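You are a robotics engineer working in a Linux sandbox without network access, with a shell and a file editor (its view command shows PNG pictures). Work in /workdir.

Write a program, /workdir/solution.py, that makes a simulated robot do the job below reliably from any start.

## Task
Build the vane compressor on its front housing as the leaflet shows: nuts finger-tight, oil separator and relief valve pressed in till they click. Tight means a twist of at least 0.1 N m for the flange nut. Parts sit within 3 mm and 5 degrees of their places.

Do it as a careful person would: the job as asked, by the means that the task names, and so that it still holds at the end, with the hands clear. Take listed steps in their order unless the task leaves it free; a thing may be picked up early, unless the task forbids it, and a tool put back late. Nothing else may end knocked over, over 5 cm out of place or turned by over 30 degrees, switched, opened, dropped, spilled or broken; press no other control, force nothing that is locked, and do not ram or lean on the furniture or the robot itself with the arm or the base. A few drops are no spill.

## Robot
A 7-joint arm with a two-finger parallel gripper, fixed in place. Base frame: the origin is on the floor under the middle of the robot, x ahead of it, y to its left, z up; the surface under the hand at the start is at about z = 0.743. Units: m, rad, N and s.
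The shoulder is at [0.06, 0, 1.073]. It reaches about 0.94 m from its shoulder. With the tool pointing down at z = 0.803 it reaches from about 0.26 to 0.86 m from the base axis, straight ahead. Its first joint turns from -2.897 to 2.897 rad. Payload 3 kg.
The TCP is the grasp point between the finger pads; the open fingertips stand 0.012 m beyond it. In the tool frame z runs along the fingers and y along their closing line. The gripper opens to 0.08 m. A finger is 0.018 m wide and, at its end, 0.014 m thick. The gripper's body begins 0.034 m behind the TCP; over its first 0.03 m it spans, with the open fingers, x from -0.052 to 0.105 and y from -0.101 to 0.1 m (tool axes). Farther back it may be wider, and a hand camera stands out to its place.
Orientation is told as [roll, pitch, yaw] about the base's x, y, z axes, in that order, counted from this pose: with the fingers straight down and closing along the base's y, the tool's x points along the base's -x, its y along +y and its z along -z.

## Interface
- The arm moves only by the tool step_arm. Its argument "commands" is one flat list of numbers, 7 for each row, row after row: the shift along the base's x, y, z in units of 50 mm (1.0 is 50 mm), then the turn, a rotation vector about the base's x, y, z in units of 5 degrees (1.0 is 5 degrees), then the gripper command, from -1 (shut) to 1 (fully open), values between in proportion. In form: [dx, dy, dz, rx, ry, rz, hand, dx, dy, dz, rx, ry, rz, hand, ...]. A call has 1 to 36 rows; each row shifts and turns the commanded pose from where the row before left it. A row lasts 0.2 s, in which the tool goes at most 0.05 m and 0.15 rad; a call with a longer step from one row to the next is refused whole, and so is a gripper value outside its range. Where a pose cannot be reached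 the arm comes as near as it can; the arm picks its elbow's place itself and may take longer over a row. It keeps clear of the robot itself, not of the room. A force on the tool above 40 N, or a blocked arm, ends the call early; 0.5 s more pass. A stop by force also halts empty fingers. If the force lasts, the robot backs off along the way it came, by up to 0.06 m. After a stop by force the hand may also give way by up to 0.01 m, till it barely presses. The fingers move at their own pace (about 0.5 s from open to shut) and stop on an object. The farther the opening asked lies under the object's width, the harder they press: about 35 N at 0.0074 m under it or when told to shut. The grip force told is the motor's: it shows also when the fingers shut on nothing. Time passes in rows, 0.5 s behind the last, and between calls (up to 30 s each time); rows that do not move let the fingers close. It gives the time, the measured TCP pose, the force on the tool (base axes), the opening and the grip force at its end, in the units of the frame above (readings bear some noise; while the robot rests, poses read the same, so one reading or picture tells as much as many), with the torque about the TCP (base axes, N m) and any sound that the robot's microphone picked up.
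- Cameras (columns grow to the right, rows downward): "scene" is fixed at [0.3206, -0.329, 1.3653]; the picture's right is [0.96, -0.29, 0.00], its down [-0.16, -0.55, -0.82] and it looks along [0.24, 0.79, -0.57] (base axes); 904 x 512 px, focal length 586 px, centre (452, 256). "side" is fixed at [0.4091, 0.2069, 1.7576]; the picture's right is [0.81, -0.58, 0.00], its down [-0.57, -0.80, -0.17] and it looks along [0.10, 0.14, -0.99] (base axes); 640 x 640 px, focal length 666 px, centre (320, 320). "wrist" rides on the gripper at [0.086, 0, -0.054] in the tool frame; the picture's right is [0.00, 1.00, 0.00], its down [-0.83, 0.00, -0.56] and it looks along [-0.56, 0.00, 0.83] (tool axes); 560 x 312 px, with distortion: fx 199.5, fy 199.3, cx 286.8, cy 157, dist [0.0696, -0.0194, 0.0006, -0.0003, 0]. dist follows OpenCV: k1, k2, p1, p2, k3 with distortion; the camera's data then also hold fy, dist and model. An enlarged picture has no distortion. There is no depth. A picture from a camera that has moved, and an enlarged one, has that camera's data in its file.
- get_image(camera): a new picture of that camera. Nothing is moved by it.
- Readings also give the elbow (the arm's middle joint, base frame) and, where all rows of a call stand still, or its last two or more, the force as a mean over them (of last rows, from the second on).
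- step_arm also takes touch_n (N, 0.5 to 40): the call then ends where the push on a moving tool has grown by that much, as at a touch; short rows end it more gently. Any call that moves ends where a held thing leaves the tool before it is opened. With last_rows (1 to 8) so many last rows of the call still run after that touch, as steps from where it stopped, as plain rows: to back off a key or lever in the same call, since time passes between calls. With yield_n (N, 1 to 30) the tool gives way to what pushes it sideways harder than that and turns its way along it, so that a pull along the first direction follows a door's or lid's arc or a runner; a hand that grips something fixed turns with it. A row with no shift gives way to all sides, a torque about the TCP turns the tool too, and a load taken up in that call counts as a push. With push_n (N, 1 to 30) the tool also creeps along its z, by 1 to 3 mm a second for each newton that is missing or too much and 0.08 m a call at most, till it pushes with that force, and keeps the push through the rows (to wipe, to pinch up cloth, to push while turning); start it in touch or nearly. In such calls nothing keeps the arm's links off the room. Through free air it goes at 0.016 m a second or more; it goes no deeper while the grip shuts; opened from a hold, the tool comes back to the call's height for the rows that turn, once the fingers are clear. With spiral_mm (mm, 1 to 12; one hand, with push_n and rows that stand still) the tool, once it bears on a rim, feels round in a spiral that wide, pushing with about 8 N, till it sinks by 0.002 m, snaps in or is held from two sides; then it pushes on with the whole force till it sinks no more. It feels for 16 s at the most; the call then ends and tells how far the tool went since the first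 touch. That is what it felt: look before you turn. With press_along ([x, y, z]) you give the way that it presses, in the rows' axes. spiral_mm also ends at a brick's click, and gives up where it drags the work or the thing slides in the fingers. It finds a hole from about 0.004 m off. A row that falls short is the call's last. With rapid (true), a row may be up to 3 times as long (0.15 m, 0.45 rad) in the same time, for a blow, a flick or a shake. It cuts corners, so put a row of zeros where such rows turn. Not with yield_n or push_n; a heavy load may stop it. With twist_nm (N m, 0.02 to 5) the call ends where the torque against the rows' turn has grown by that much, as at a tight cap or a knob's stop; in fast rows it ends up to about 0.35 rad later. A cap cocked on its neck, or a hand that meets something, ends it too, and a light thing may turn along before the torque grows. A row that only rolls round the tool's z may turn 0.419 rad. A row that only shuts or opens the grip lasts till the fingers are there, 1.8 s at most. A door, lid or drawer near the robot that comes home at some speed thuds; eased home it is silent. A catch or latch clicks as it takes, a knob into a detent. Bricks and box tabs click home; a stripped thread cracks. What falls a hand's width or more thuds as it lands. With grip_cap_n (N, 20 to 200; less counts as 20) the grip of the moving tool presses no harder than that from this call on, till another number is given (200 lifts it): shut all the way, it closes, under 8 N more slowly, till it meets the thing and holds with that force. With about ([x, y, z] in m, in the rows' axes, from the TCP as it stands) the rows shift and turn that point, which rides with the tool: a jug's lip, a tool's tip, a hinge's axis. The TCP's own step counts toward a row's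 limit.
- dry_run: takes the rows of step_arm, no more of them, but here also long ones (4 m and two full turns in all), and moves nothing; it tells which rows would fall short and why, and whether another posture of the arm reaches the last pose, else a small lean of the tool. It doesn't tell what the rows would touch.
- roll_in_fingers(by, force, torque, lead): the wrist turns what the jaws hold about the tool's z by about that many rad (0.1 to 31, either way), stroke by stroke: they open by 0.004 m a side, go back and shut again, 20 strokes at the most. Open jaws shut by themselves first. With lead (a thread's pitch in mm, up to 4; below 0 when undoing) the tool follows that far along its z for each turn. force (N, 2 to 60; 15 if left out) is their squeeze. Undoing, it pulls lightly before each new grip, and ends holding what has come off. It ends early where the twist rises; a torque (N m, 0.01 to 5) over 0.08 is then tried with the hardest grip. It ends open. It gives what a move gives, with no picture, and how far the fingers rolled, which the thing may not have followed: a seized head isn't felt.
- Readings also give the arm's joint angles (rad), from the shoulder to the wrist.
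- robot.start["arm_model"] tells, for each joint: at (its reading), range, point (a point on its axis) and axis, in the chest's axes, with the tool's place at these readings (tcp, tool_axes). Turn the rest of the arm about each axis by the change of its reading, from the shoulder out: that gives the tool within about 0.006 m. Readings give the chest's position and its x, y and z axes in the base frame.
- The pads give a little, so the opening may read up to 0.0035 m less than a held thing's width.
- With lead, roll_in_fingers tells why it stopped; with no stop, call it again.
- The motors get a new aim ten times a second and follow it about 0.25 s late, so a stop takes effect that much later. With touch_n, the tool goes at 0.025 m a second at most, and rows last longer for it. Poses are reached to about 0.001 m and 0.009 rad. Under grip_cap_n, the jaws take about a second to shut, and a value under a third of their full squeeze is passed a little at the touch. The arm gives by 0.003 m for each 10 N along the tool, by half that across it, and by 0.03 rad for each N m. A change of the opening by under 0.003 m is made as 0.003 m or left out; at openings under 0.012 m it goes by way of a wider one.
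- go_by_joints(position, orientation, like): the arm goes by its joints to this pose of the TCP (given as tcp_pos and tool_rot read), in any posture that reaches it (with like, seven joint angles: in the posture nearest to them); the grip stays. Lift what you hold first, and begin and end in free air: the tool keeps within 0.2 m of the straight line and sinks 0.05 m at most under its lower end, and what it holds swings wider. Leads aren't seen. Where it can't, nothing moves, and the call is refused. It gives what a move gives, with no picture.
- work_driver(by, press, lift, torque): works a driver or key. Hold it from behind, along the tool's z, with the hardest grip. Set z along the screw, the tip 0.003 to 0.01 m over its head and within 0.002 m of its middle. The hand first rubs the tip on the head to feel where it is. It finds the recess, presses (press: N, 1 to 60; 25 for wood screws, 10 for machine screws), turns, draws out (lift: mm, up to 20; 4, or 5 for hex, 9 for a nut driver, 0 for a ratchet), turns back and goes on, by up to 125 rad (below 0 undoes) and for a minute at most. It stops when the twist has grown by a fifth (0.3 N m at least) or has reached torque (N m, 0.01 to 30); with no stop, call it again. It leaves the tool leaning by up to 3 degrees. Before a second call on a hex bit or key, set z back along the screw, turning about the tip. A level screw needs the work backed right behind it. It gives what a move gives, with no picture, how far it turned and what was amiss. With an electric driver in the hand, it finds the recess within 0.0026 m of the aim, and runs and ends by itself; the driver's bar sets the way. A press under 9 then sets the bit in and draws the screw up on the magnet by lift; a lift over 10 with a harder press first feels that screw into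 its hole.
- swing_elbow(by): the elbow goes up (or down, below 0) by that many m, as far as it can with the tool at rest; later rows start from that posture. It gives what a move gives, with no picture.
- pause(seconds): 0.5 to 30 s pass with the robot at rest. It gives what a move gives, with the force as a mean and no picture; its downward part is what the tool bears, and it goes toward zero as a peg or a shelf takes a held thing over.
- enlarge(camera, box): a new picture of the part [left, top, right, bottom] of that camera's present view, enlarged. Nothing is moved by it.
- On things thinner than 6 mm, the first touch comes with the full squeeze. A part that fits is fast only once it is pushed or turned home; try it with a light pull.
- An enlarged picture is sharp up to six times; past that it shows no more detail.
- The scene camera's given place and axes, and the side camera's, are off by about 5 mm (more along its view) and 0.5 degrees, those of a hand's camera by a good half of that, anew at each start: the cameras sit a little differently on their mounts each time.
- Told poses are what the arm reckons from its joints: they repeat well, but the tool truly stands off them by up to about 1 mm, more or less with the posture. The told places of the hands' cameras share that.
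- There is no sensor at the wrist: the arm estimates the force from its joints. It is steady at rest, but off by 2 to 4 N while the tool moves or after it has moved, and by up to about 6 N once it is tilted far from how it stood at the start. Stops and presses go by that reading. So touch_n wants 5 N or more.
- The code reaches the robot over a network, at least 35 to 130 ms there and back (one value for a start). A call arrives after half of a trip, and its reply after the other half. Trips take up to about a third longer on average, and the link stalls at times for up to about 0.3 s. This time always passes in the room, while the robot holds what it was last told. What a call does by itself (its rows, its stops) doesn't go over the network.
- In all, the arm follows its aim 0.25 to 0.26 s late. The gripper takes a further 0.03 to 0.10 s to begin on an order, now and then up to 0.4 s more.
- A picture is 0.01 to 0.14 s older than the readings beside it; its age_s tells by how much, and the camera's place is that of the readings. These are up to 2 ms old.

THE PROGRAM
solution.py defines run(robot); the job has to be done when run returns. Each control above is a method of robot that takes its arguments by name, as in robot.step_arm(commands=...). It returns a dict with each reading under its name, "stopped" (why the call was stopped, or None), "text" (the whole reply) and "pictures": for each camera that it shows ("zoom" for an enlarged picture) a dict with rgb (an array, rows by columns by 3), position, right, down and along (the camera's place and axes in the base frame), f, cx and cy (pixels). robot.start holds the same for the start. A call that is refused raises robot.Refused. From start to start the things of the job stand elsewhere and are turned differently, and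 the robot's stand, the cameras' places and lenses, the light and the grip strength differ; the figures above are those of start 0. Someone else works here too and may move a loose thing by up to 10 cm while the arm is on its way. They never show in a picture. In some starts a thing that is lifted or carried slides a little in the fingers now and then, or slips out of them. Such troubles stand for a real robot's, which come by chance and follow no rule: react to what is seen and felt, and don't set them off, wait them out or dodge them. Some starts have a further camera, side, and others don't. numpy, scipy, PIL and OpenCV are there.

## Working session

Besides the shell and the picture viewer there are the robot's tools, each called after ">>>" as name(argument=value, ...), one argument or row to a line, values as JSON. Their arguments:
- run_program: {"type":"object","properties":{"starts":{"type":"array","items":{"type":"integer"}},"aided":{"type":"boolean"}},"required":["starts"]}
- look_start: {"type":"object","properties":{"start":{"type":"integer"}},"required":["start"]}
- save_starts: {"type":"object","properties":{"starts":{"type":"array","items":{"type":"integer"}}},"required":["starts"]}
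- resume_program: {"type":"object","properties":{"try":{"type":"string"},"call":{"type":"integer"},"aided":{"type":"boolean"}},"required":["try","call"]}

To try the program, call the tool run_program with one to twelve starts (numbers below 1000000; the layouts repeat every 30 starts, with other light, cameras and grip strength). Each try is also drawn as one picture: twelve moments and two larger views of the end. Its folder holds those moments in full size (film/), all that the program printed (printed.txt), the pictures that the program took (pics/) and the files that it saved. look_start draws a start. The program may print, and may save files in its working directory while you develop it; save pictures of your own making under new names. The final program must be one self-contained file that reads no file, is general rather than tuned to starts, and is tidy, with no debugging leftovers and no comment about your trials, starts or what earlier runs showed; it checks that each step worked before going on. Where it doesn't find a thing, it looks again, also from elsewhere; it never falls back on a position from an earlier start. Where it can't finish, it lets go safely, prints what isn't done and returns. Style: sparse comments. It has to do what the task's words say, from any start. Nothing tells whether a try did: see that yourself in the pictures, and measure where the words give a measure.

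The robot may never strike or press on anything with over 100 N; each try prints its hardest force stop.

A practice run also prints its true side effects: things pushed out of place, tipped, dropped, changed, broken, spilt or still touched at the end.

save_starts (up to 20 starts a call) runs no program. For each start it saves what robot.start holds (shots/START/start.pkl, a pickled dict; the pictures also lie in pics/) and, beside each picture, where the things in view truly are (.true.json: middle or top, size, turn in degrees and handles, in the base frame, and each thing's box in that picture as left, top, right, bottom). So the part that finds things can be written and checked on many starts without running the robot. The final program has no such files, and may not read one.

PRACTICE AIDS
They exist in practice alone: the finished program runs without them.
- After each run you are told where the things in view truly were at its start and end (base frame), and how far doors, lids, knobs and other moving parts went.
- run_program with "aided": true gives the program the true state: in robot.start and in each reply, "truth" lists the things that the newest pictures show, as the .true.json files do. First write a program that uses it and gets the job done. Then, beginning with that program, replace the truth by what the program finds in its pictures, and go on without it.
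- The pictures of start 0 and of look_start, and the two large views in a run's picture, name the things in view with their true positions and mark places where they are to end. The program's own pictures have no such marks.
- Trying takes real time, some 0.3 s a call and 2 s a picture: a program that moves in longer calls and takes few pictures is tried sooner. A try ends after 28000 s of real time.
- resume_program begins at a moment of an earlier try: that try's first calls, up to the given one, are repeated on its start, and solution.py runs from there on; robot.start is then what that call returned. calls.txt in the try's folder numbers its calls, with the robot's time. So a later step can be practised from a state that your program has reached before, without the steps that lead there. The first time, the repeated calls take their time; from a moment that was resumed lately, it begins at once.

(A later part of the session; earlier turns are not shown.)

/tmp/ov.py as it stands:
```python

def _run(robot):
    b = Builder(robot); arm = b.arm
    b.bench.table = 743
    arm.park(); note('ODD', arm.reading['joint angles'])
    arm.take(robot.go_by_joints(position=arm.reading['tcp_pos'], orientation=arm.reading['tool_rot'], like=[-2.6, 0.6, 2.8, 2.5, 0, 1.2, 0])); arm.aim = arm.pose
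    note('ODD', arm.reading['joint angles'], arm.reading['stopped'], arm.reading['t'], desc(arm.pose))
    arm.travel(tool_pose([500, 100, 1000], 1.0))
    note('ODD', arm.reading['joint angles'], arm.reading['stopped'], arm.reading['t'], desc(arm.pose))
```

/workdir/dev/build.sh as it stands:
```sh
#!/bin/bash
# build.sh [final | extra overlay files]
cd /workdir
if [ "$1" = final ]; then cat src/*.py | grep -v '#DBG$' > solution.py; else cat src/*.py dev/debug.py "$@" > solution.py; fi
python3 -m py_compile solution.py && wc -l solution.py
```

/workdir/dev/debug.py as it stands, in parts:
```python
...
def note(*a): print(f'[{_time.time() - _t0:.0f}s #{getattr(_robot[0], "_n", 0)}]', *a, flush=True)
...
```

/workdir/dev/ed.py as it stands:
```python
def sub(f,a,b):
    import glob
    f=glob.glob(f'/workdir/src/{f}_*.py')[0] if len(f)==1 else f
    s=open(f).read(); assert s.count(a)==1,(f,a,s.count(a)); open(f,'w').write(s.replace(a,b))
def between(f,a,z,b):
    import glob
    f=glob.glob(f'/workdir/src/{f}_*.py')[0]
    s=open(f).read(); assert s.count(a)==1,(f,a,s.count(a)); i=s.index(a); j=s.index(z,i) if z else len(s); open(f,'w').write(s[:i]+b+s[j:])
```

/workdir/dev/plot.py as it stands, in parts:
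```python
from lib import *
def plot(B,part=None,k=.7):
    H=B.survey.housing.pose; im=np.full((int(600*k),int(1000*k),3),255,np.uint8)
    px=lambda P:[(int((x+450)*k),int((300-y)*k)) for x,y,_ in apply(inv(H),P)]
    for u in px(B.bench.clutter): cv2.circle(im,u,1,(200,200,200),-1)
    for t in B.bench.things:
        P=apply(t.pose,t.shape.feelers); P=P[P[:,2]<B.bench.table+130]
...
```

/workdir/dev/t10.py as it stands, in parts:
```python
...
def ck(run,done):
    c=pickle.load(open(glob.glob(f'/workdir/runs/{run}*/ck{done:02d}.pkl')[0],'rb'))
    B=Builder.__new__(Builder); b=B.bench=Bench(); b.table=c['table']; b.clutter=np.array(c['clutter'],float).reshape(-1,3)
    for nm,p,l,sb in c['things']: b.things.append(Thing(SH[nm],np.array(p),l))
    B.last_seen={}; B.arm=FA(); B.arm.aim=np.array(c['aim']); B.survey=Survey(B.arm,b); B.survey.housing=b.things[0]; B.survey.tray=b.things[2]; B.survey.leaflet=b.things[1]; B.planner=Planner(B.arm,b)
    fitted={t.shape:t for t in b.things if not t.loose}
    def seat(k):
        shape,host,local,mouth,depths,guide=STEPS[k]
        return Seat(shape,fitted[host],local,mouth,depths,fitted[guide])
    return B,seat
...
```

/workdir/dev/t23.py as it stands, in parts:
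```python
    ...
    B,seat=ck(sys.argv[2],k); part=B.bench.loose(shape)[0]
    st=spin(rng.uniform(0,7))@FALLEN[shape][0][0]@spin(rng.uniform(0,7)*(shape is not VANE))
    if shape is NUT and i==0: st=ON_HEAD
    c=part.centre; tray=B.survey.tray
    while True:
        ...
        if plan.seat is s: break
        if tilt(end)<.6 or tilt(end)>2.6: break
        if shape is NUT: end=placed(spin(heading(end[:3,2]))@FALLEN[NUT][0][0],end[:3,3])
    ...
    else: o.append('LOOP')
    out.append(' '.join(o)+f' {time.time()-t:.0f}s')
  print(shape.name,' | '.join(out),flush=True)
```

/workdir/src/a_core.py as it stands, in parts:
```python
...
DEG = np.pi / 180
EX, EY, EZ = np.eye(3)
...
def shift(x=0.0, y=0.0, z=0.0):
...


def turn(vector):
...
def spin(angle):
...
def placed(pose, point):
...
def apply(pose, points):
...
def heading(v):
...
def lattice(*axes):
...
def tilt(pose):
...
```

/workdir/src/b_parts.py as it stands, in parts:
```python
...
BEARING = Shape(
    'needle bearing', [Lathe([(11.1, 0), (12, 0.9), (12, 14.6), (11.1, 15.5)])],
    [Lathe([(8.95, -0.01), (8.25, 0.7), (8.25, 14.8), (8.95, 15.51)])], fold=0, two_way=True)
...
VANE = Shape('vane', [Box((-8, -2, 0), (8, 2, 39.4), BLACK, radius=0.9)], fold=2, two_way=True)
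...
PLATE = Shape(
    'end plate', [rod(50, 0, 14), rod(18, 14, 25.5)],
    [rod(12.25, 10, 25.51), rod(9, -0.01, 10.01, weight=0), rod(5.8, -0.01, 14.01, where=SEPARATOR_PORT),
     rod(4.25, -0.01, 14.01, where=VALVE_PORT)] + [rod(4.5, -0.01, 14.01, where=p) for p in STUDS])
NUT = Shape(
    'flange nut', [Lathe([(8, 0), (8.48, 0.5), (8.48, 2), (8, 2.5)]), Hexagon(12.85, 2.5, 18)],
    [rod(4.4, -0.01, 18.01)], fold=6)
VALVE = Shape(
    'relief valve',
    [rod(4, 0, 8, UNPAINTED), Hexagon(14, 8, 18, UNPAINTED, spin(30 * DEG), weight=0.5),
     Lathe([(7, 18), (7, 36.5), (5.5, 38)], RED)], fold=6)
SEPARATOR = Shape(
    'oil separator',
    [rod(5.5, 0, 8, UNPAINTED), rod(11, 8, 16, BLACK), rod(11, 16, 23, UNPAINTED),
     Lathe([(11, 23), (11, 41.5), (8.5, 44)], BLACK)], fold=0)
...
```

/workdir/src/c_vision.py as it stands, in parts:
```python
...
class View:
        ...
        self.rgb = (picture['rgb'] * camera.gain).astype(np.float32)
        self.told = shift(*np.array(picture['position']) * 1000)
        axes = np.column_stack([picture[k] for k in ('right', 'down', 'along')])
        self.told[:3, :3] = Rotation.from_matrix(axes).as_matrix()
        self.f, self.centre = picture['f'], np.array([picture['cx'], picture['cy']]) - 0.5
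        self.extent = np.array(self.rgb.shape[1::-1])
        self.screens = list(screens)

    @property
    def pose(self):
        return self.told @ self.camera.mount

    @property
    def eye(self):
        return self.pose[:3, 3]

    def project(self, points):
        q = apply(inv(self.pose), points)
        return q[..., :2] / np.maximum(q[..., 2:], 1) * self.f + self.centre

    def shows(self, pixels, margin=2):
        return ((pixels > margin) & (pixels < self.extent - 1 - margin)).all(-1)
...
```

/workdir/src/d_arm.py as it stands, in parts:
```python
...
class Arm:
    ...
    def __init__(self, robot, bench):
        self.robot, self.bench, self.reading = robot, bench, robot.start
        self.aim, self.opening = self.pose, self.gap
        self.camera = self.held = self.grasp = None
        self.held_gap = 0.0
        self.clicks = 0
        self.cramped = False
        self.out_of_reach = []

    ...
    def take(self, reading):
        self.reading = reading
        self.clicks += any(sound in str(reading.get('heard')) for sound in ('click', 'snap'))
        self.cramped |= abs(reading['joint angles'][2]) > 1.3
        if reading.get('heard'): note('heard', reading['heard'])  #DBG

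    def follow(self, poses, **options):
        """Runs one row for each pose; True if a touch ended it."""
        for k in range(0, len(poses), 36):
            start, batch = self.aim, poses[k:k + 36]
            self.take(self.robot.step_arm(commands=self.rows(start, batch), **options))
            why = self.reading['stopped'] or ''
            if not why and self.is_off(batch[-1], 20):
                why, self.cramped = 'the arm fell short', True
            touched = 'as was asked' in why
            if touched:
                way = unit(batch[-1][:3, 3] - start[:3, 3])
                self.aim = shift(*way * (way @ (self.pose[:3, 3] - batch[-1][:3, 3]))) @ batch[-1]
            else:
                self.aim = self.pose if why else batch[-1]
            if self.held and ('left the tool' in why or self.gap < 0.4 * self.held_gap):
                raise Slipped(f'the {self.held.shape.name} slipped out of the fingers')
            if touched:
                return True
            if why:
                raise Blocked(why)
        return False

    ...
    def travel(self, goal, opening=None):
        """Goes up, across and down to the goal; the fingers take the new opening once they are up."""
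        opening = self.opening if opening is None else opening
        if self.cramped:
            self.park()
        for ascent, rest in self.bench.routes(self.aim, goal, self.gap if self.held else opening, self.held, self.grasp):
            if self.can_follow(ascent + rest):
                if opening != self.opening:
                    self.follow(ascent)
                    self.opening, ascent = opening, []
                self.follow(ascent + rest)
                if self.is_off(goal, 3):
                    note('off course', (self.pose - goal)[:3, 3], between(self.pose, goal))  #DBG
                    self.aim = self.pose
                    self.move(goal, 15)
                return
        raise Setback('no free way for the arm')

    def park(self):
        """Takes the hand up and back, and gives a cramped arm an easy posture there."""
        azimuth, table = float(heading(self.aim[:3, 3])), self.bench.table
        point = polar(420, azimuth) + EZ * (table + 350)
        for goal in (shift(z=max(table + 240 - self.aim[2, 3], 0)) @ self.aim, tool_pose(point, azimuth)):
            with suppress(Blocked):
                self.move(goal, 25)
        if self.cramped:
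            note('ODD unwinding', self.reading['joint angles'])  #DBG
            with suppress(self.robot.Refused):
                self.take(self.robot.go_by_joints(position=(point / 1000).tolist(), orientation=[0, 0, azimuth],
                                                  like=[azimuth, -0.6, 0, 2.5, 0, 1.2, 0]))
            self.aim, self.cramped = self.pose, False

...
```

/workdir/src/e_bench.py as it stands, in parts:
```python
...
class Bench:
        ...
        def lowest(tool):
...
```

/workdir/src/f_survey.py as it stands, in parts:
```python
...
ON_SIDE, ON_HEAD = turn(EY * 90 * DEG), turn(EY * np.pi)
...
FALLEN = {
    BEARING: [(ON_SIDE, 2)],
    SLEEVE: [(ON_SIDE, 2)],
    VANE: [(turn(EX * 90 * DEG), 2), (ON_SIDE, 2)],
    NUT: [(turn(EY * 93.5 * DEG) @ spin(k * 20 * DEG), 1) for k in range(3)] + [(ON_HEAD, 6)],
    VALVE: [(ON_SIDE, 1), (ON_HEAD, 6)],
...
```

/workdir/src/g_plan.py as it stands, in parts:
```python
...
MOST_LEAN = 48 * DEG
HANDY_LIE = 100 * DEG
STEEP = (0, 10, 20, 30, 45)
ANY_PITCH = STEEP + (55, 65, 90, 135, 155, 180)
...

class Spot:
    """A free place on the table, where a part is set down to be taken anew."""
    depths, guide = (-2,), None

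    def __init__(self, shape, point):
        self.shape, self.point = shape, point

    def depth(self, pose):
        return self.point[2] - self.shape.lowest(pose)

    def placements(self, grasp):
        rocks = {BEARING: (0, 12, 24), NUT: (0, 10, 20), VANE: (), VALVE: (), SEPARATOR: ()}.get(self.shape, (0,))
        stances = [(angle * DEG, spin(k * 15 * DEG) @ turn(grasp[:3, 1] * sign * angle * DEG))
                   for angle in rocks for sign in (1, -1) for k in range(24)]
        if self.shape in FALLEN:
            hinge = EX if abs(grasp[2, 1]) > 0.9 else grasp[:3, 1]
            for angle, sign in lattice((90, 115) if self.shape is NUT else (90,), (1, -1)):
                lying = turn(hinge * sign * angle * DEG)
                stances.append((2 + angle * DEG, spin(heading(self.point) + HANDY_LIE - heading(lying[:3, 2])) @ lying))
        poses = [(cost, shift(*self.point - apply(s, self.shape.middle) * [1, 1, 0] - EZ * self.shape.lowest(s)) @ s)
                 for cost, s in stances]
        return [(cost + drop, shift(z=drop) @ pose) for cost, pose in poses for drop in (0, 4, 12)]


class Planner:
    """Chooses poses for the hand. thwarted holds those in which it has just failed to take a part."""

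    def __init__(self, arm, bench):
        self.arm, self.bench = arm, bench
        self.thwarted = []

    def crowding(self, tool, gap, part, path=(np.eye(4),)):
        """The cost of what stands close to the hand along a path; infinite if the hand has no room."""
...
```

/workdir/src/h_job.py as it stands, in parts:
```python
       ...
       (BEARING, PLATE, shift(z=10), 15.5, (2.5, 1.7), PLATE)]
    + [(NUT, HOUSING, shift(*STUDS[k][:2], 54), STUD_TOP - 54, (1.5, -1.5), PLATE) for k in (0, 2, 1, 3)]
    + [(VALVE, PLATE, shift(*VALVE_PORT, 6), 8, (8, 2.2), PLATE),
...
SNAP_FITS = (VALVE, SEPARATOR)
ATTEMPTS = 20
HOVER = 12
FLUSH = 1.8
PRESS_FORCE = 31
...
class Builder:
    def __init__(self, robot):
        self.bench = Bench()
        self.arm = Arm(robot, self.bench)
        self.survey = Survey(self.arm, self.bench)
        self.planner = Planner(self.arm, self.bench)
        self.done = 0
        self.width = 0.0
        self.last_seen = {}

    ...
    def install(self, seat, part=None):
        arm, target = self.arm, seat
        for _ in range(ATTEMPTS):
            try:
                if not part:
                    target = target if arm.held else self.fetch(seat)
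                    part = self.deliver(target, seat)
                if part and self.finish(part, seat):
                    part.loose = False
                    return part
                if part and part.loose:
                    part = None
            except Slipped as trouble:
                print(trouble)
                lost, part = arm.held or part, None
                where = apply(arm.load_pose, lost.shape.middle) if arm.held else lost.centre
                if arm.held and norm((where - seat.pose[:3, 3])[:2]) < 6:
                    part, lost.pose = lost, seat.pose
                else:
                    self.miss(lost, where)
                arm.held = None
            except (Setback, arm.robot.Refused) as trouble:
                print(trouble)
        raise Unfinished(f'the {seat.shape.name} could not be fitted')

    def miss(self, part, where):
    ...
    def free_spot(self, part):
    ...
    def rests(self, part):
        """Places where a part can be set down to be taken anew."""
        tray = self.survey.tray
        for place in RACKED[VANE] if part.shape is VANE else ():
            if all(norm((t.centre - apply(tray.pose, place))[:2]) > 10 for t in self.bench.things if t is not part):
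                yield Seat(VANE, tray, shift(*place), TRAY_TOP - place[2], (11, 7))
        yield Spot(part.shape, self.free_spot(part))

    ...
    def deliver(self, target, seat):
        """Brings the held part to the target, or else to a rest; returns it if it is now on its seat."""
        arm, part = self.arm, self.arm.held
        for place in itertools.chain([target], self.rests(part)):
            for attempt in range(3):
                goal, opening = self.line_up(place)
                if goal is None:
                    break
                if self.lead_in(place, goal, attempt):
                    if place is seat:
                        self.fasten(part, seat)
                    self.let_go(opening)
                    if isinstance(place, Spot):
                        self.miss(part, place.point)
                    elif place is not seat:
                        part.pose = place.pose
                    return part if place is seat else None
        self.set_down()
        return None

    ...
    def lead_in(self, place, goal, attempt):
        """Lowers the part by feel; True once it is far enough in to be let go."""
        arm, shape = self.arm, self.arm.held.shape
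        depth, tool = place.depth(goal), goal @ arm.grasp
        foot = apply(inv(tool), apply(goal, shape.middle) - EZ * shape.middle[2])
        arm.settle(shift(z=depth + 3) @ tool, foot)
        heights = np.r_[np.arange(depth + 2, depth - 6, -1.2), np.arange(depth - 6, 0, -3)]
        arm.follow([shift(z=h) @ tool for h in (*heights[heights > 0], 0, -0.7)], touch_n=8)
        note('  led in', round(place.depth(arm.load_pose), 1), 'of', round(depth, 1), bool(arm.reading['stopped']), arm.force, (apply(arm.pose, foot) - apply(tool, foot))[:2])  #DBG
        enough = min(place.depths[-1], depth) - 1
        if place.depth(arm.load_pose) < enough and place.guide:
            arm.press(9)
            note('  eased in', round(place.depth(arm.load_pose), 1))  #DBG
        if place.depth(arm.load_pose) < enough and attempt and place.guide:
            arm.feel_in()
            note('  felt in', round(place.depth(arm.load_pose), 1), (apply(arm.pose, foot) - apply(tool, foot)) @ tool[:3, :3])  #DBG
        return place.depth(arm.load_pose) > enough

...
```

```bash
cd /workdir/dev && PYTHONPATH=. python3 - <<'E'
from ed import *
sub('h',"STUD_TOP - 54, (1.5, -1.5), PLATE)","STUD_TOP - 54, (1.5, 0), PLATE)")
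sub('h',"enough = min(place.depths[-1], depth) - 1\n","enough = min(place.depths[-1], depth) - (2.5 if shape is NUT and attempt else 1)\n")
sub('h',"ATTEMPTS = 20","ATTEMPTS = 30")
sub('d',"""        self.cramped |= abs(reading['joint angles'][2]) > 1.3
""","")
sub('d',"        self.cramped = False\n","        self.fell_short = False\n")
sub('d',"why, self.cramped = 'the arm","why, self.fell_short = 'the arm")
sub('d',"""    @property
    def load_pose(self):""","""    @property
    def cramped(self):
        return self.fell_short or abs(self.reading['joint angles'][2]) > (2 if self.held else 1.3)

    @property
    def load_pose(self):""")
sub('d',"azimuth, table = float(heading(self.aim[:3, 3])), self.bench.table","azimuth, table, cramped = float(heading(self.aim[:3, 3])), self.bench.table, self.cramped")
sub('d',"""        if self.cramped:
            note(""","""        if cramped:
            note(""")
sub('d',"self.aim, self.cramped = self.pose, False","self.aim, self.fell_short = self.pose, False")
sub('g',"HANDY_LIE = 100 * DEG\n","")
between('g','class Spot:','class Planner:','''class Spot:
    """A free place on the table, where a part is set down to be taken anew.

    lie: the way in which a lying part is to point, counted from the arm's reach.
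    """
    depths, guide = (-2,), None

    def __init__(self, shape, point, lie):
        self.shape, self.point, self.lie = shape, point, lie

    def depth(self, pose):
        return self.point[2] - self.shape.lowest(pose)

    def placements(self, grasp):
        shape = self.shape
        rocks = {BEARING: (0, 12, 24), NUT: (0, 10, 20), VANE: (), VALVE: (), SEPARATOR: ()}.get(shape, (0,))
        stances = [(angle * DEG, spin(k * 15 * DEG) @ turn(grasp[:3, 1] * sign * angle * DEG))
                   for angle in rocks for sign in (1, -1) for k in range(24)]
        if shape in FALLEN:
            hinge = EX if abs(grasp[2, 1]) > 0.9 else grasp[:3, 1]
            # A vane on its edge is let go at a slant, so that it tips over flat.
            rolls = (25, -25) if shape is VANE and abs(hinge[1]) > 0.9 else (0,)
            for angle, sign, roll in lattice((90, 115) if shape is NUT else (90,), (1, -1), rolls):
                lying = turn(hinge * sign * angle * DEG) @ spin(roll * DEG)
                stances.append((2 + angle * DEG, spin(heading(self.point) + self.lie - heading(lying[:3, 2])) @ lying))
        poses = [(cost, shift(*self.point - apply(s, shape.middle) * [1, 1, 0] - EZ * shape.lowest(s)) @ s)
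                 for cost, s in stances]
        return [(cost + drop, shift(z=drop) @ pose) for cost, pose in poses for drop in (0, 4, 8, 12)]


''')
sub('h',"yield Spot(part.shape, self.free_spot(part))","yield Spot(part.shape, self.free_spot(part), HANDY_LIES[self.detours % len(HANDY_LIES)] * DEG)")
sub('h',"HOVER = 12\n","HANDY_LIES = (100, 60, -40)\nHOVER = 12\n")
sub('h',"        self.done = 0\n","        self.done = self.detours = 0\n")
sub('h',"        arm, target = self.arm, seat\n","        arm, target, self.detours = self.arm, seat, 0\n")
sub('h',"""                        self.miss(part, place.point)
""","""                        self.detours += 1
                        self.miss(part, place.point)
""")
sub('t10.py',"B.last_seen={};","B.last_seen={}; B.detours=0;")
sub('t23.py',"FALLEN[shape][0][0]@spin(rng","FALLEN[shape][i%len(FALLEN[shape])][0]@spin(rng")
sub('t23.py',"    if shape is NUT and i==0: st=ON_HEAD\n","")
sub('t23.py',"if tilt(end)<.6 or tilt(end)>2.6: break","""B.detours+=1
        if tilt(end)<.6: break
        if shape is VANE: end=placed(spin(heading(end[:3,2])+np.pi/2)@FALLEN[VANE][0][0],end[:3,3])""")
sub('t23.py',"out.append(' '.join(o)+f' {time.time()-t:.0f}s')","out.append(' '.join(o))")
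E
(PYTHONPATH=.:$PYTHONPATH timeout 570 python3 t23.py 1 032_start40 > /tmp/o1 2>&1 &  PYTHONPATH=.:$PYTHONPATH timeout 570 python3 t23.py 2 032_start36 vane rotor > /tmp/o2 2>&1; PYTHONPATH=.:$PYTHONPATH timeout 450 python3 t23.py 3 032_start39 >> /tmp/o2 2>&1; wait; cat /tmp/o1 /tmp/o2)
```

```text
flange nut spot3.6w14e20 | spot4.4w14e20 | spot4.0w14e20 | spot8.5w17e115 spot2.9w14e20 | spot2.9w14e20 | spot2.9w14e20 | spot2.8w14e20 | spot8.5w17e115 spot2.9w14e20
needle bearing spot6.2w16e90 seat2.3w24 | seat2.7w24 | spot2.4w24e24 | seat2.4w24 | spot2.4w24e24 | spot2.4w24e24 | seat2.4w24 | seat2.4w24
relief valve spot5.6w38e90 seat2.7w14 | spot15.7w14e90 seat2.8w14 | spot6.6w38e90 seat2.7w14 | spot15.8w14e90 seat2.7w14 | spot7.4w38e90 seat2.7w14 | spot16.3w14e90 seat2.8w14 | spot5.9w38e90 seat2.7w14 | spot15.6w14e90 seat2.7w14
oil separator spot5.7w22e90 seat1.9w22 | spot12.0w22e90 seat1.9w22 | seat2.7w22 | spot12.4w22e90 seat1.9w22 | spot13.1w22e90 seat1.9w22 | spot29.6w22e90 seat1.9w22 | seat2.0w22 | spot12.6w22e90 seat1.9w22
slotted rotor seat1.9w16 | seat1.8w16 | spot5.5w16e90 seat1.9w16 | spot5.4w16e90 seat1.8w16 | seat2.1w16 | seat2.7w16 | seat1.9w16 | spot5.5w16e90 seat2.0w16
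valve sleeve spot14.8w39e90 seat2.6w13 | spot14.7w39e90 seat2.6w13 | spot5.9w13e90 seat2.6w13 | seat3.5w13 | seat12.4w13 | seat5.2w13 | spot15.2w39e90 seat2.6w13 | spot6.2w13e90 seat2.6w13
vane spot4.6w16 | spot3.1w4 | spot4.6w16 | spot2.7w4 | spot4.6w16 | spot2.9w4 | spot6.2w16e90 spot4.2w16 | spot2.7w4
slotted rotor seat2.7w16 | seat2.4w16 | seat2.0w16 | spot5.5w16e90 seat1.9w16 | seat1.8w16 | spot5.4w16e90 seat2.0w16 | spot6.2w16e90 seat1.9w16 | seat1.9w16
vane spot4.1w16 | spot14.1w4e90 spot4.1w16 | spot4.1w16 | spot14.3w4e90 spot4.1w16 | spot4.2w16 | spot14.1w4e90 spot4.1w16 | spot4.1w16 | spot14.1w4e90 spot4.1w16
flange nut spot5.9w18e90 spot2.9w14e20 | spot5.7w18e90 spot2.9w14e20 | spot3.4w14e20 | spot8.6w17e115 spot2.9w14e20 | drag25 spot5.9w18e90 spot2.9w14e20 | spot5.7w18e90 spot2.9w14e20 | spot7.9w18e90 spot2.8w14e20 | spot8.8w17e115 spot2.9w14e20
needle bearing seat2.3w24 | seat2.3w24 | seat2.3w24 | seat2.4w24 | seat2.4w24 | seat2.3w24 | seat2.4w24 | seat2.3w24
relief valve spot7.4w14e90 seat2.9w14 | drag25 drag25 drag25 drag25 drag25 LOOP | spot6.2w38e90 seat2.5w14 | spot15.5w14e90 seat2.9w14 | seat3.3w14 | drag25 drag25 drag25 drag25 drag25 LOOP | spot5.8w14e90 seat2.7w14 | spot15.6w14e90 seat2.7w14
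oil separator seat4.0w22 | spot18.1w22e90 seat1.9w22 | spot4.9w44e90 seat1.9w22 | spot17.1w22e90 seat1.9w22 | spot6.1w22e90 seat1.9w22 | spot7.7w22e90 seat1.9w22 | spot6.3w44e90 seat1.9w22 | spot7.7w22e90 seat1.9w22
slotted rotor seat2.5w16 | drag25 seat2.7w16 | spot6.0w16e90 seat1.9w16 | seat2.0w16 | FAIL(64.2,147.5,-34.6) yaw 148.9 tilt 90.0 | spot6.5w54e90 seat1.8w16 | spot7.2w16e90 seat1.8w16 | spot6.5w54e90 seat1.8w16
valve sleeve drag25 spot7.3w13e90 seat2.4w13 | drag25 spot7.4w13e90 seat2.4w13 | drag45 spot7.2w13e90 seat2.4w13 | drag25 spot6.9w13e90 seat2.4w13 | spot7.0w39e90 seat2.4w13 | spot5.6w13e90 seat2.4w13 | drag25 spot7.2w13e90 seat2.4w13 | spot5.9w39e90 seat2.4w13
vane spot6.2w16e90 spot4.1w16 | drag25 spot14.2w4e90 spot4.1w16 | spot6.2w39e90 spot4.1w16 | spot3.3w4 | drag25 spot8.5w16e90 spot4.1w16 | spot2.7w4 | spot6.2w39e90 spot4.1w16 | seat5.9w4e180
```

```bash
cd /workdir && cat dev/resume.py | head -30; python3 dev/resume.py 032_start36 7 8; dev/build.sh /tmp/ov.py; grep "checkpoint 7" runs/032_start36/printed.txt
```

```text
import sys, glob, base64, zlib
run, done = sys.argv[1], int(sys.argv[2]); last = int(sys.argv[3]) if len(sys.argv) > 3 else 99
d = glob.glob(f'/workdir/runs/{run}*')[0]
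blob = base64.b64encode(zlib.compress(open(f'{d}/ck{done:02d}.pkl', 'rb').read())).decode()
print([l for l in open(d + '/printed.txt') if l.strip().endswith(f'checkpoint {done}')])
open('/tmp/ov.py', 'w').write(f"""
import base64 as _b64, zlib as _z
_ck = _pickle.loads(_z.decompress(_b64.b64decode('{blob}')))
STEPS = STEPS[:{last}]
_build = Builder.build
def _resume(b):
    shapes = {{s.name: s for s in globals().values() if isinstance(s, Shape)}}
    for n, p, loose, sb in _ck['things']:
        t = Thing(shapes[n], np.array(p), loose); t.setbacks = sb; b.bench.things.append(t)
        if t.shape is HOUSING: b.survey.housing = t
        if t.shape is TRAY: b.survey.tray = t
        if t.shape is LEAFLET: b.survey.leaflet = t
    b.bench.table, b.bench.clutter = _ck['table'], np.array(_ck['clutter'], float).reshape(-1, 3)
    c = b.arm.camera = Camera.__new__(Camera); c.mount, c.gain = np.array(_ck['mount']), np.array(_ck['gain'])
    b.arm.aim, b.arm.opening, b.done = np.array(_ck['aim']), _ck['opening'], _ck['done']
    note('resumed', (b.arm.pose - b.arm.aim)[:3, 3])
    b.survey.take_stock = lambda: None
    _build(b)
Builder.build = _resume
""")
[]
2197 solution.py
[688s #316] checkpoint 7 [0.859, 0.672, -0.983, 1.991, 0.737, 0.883, 0.775]
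```

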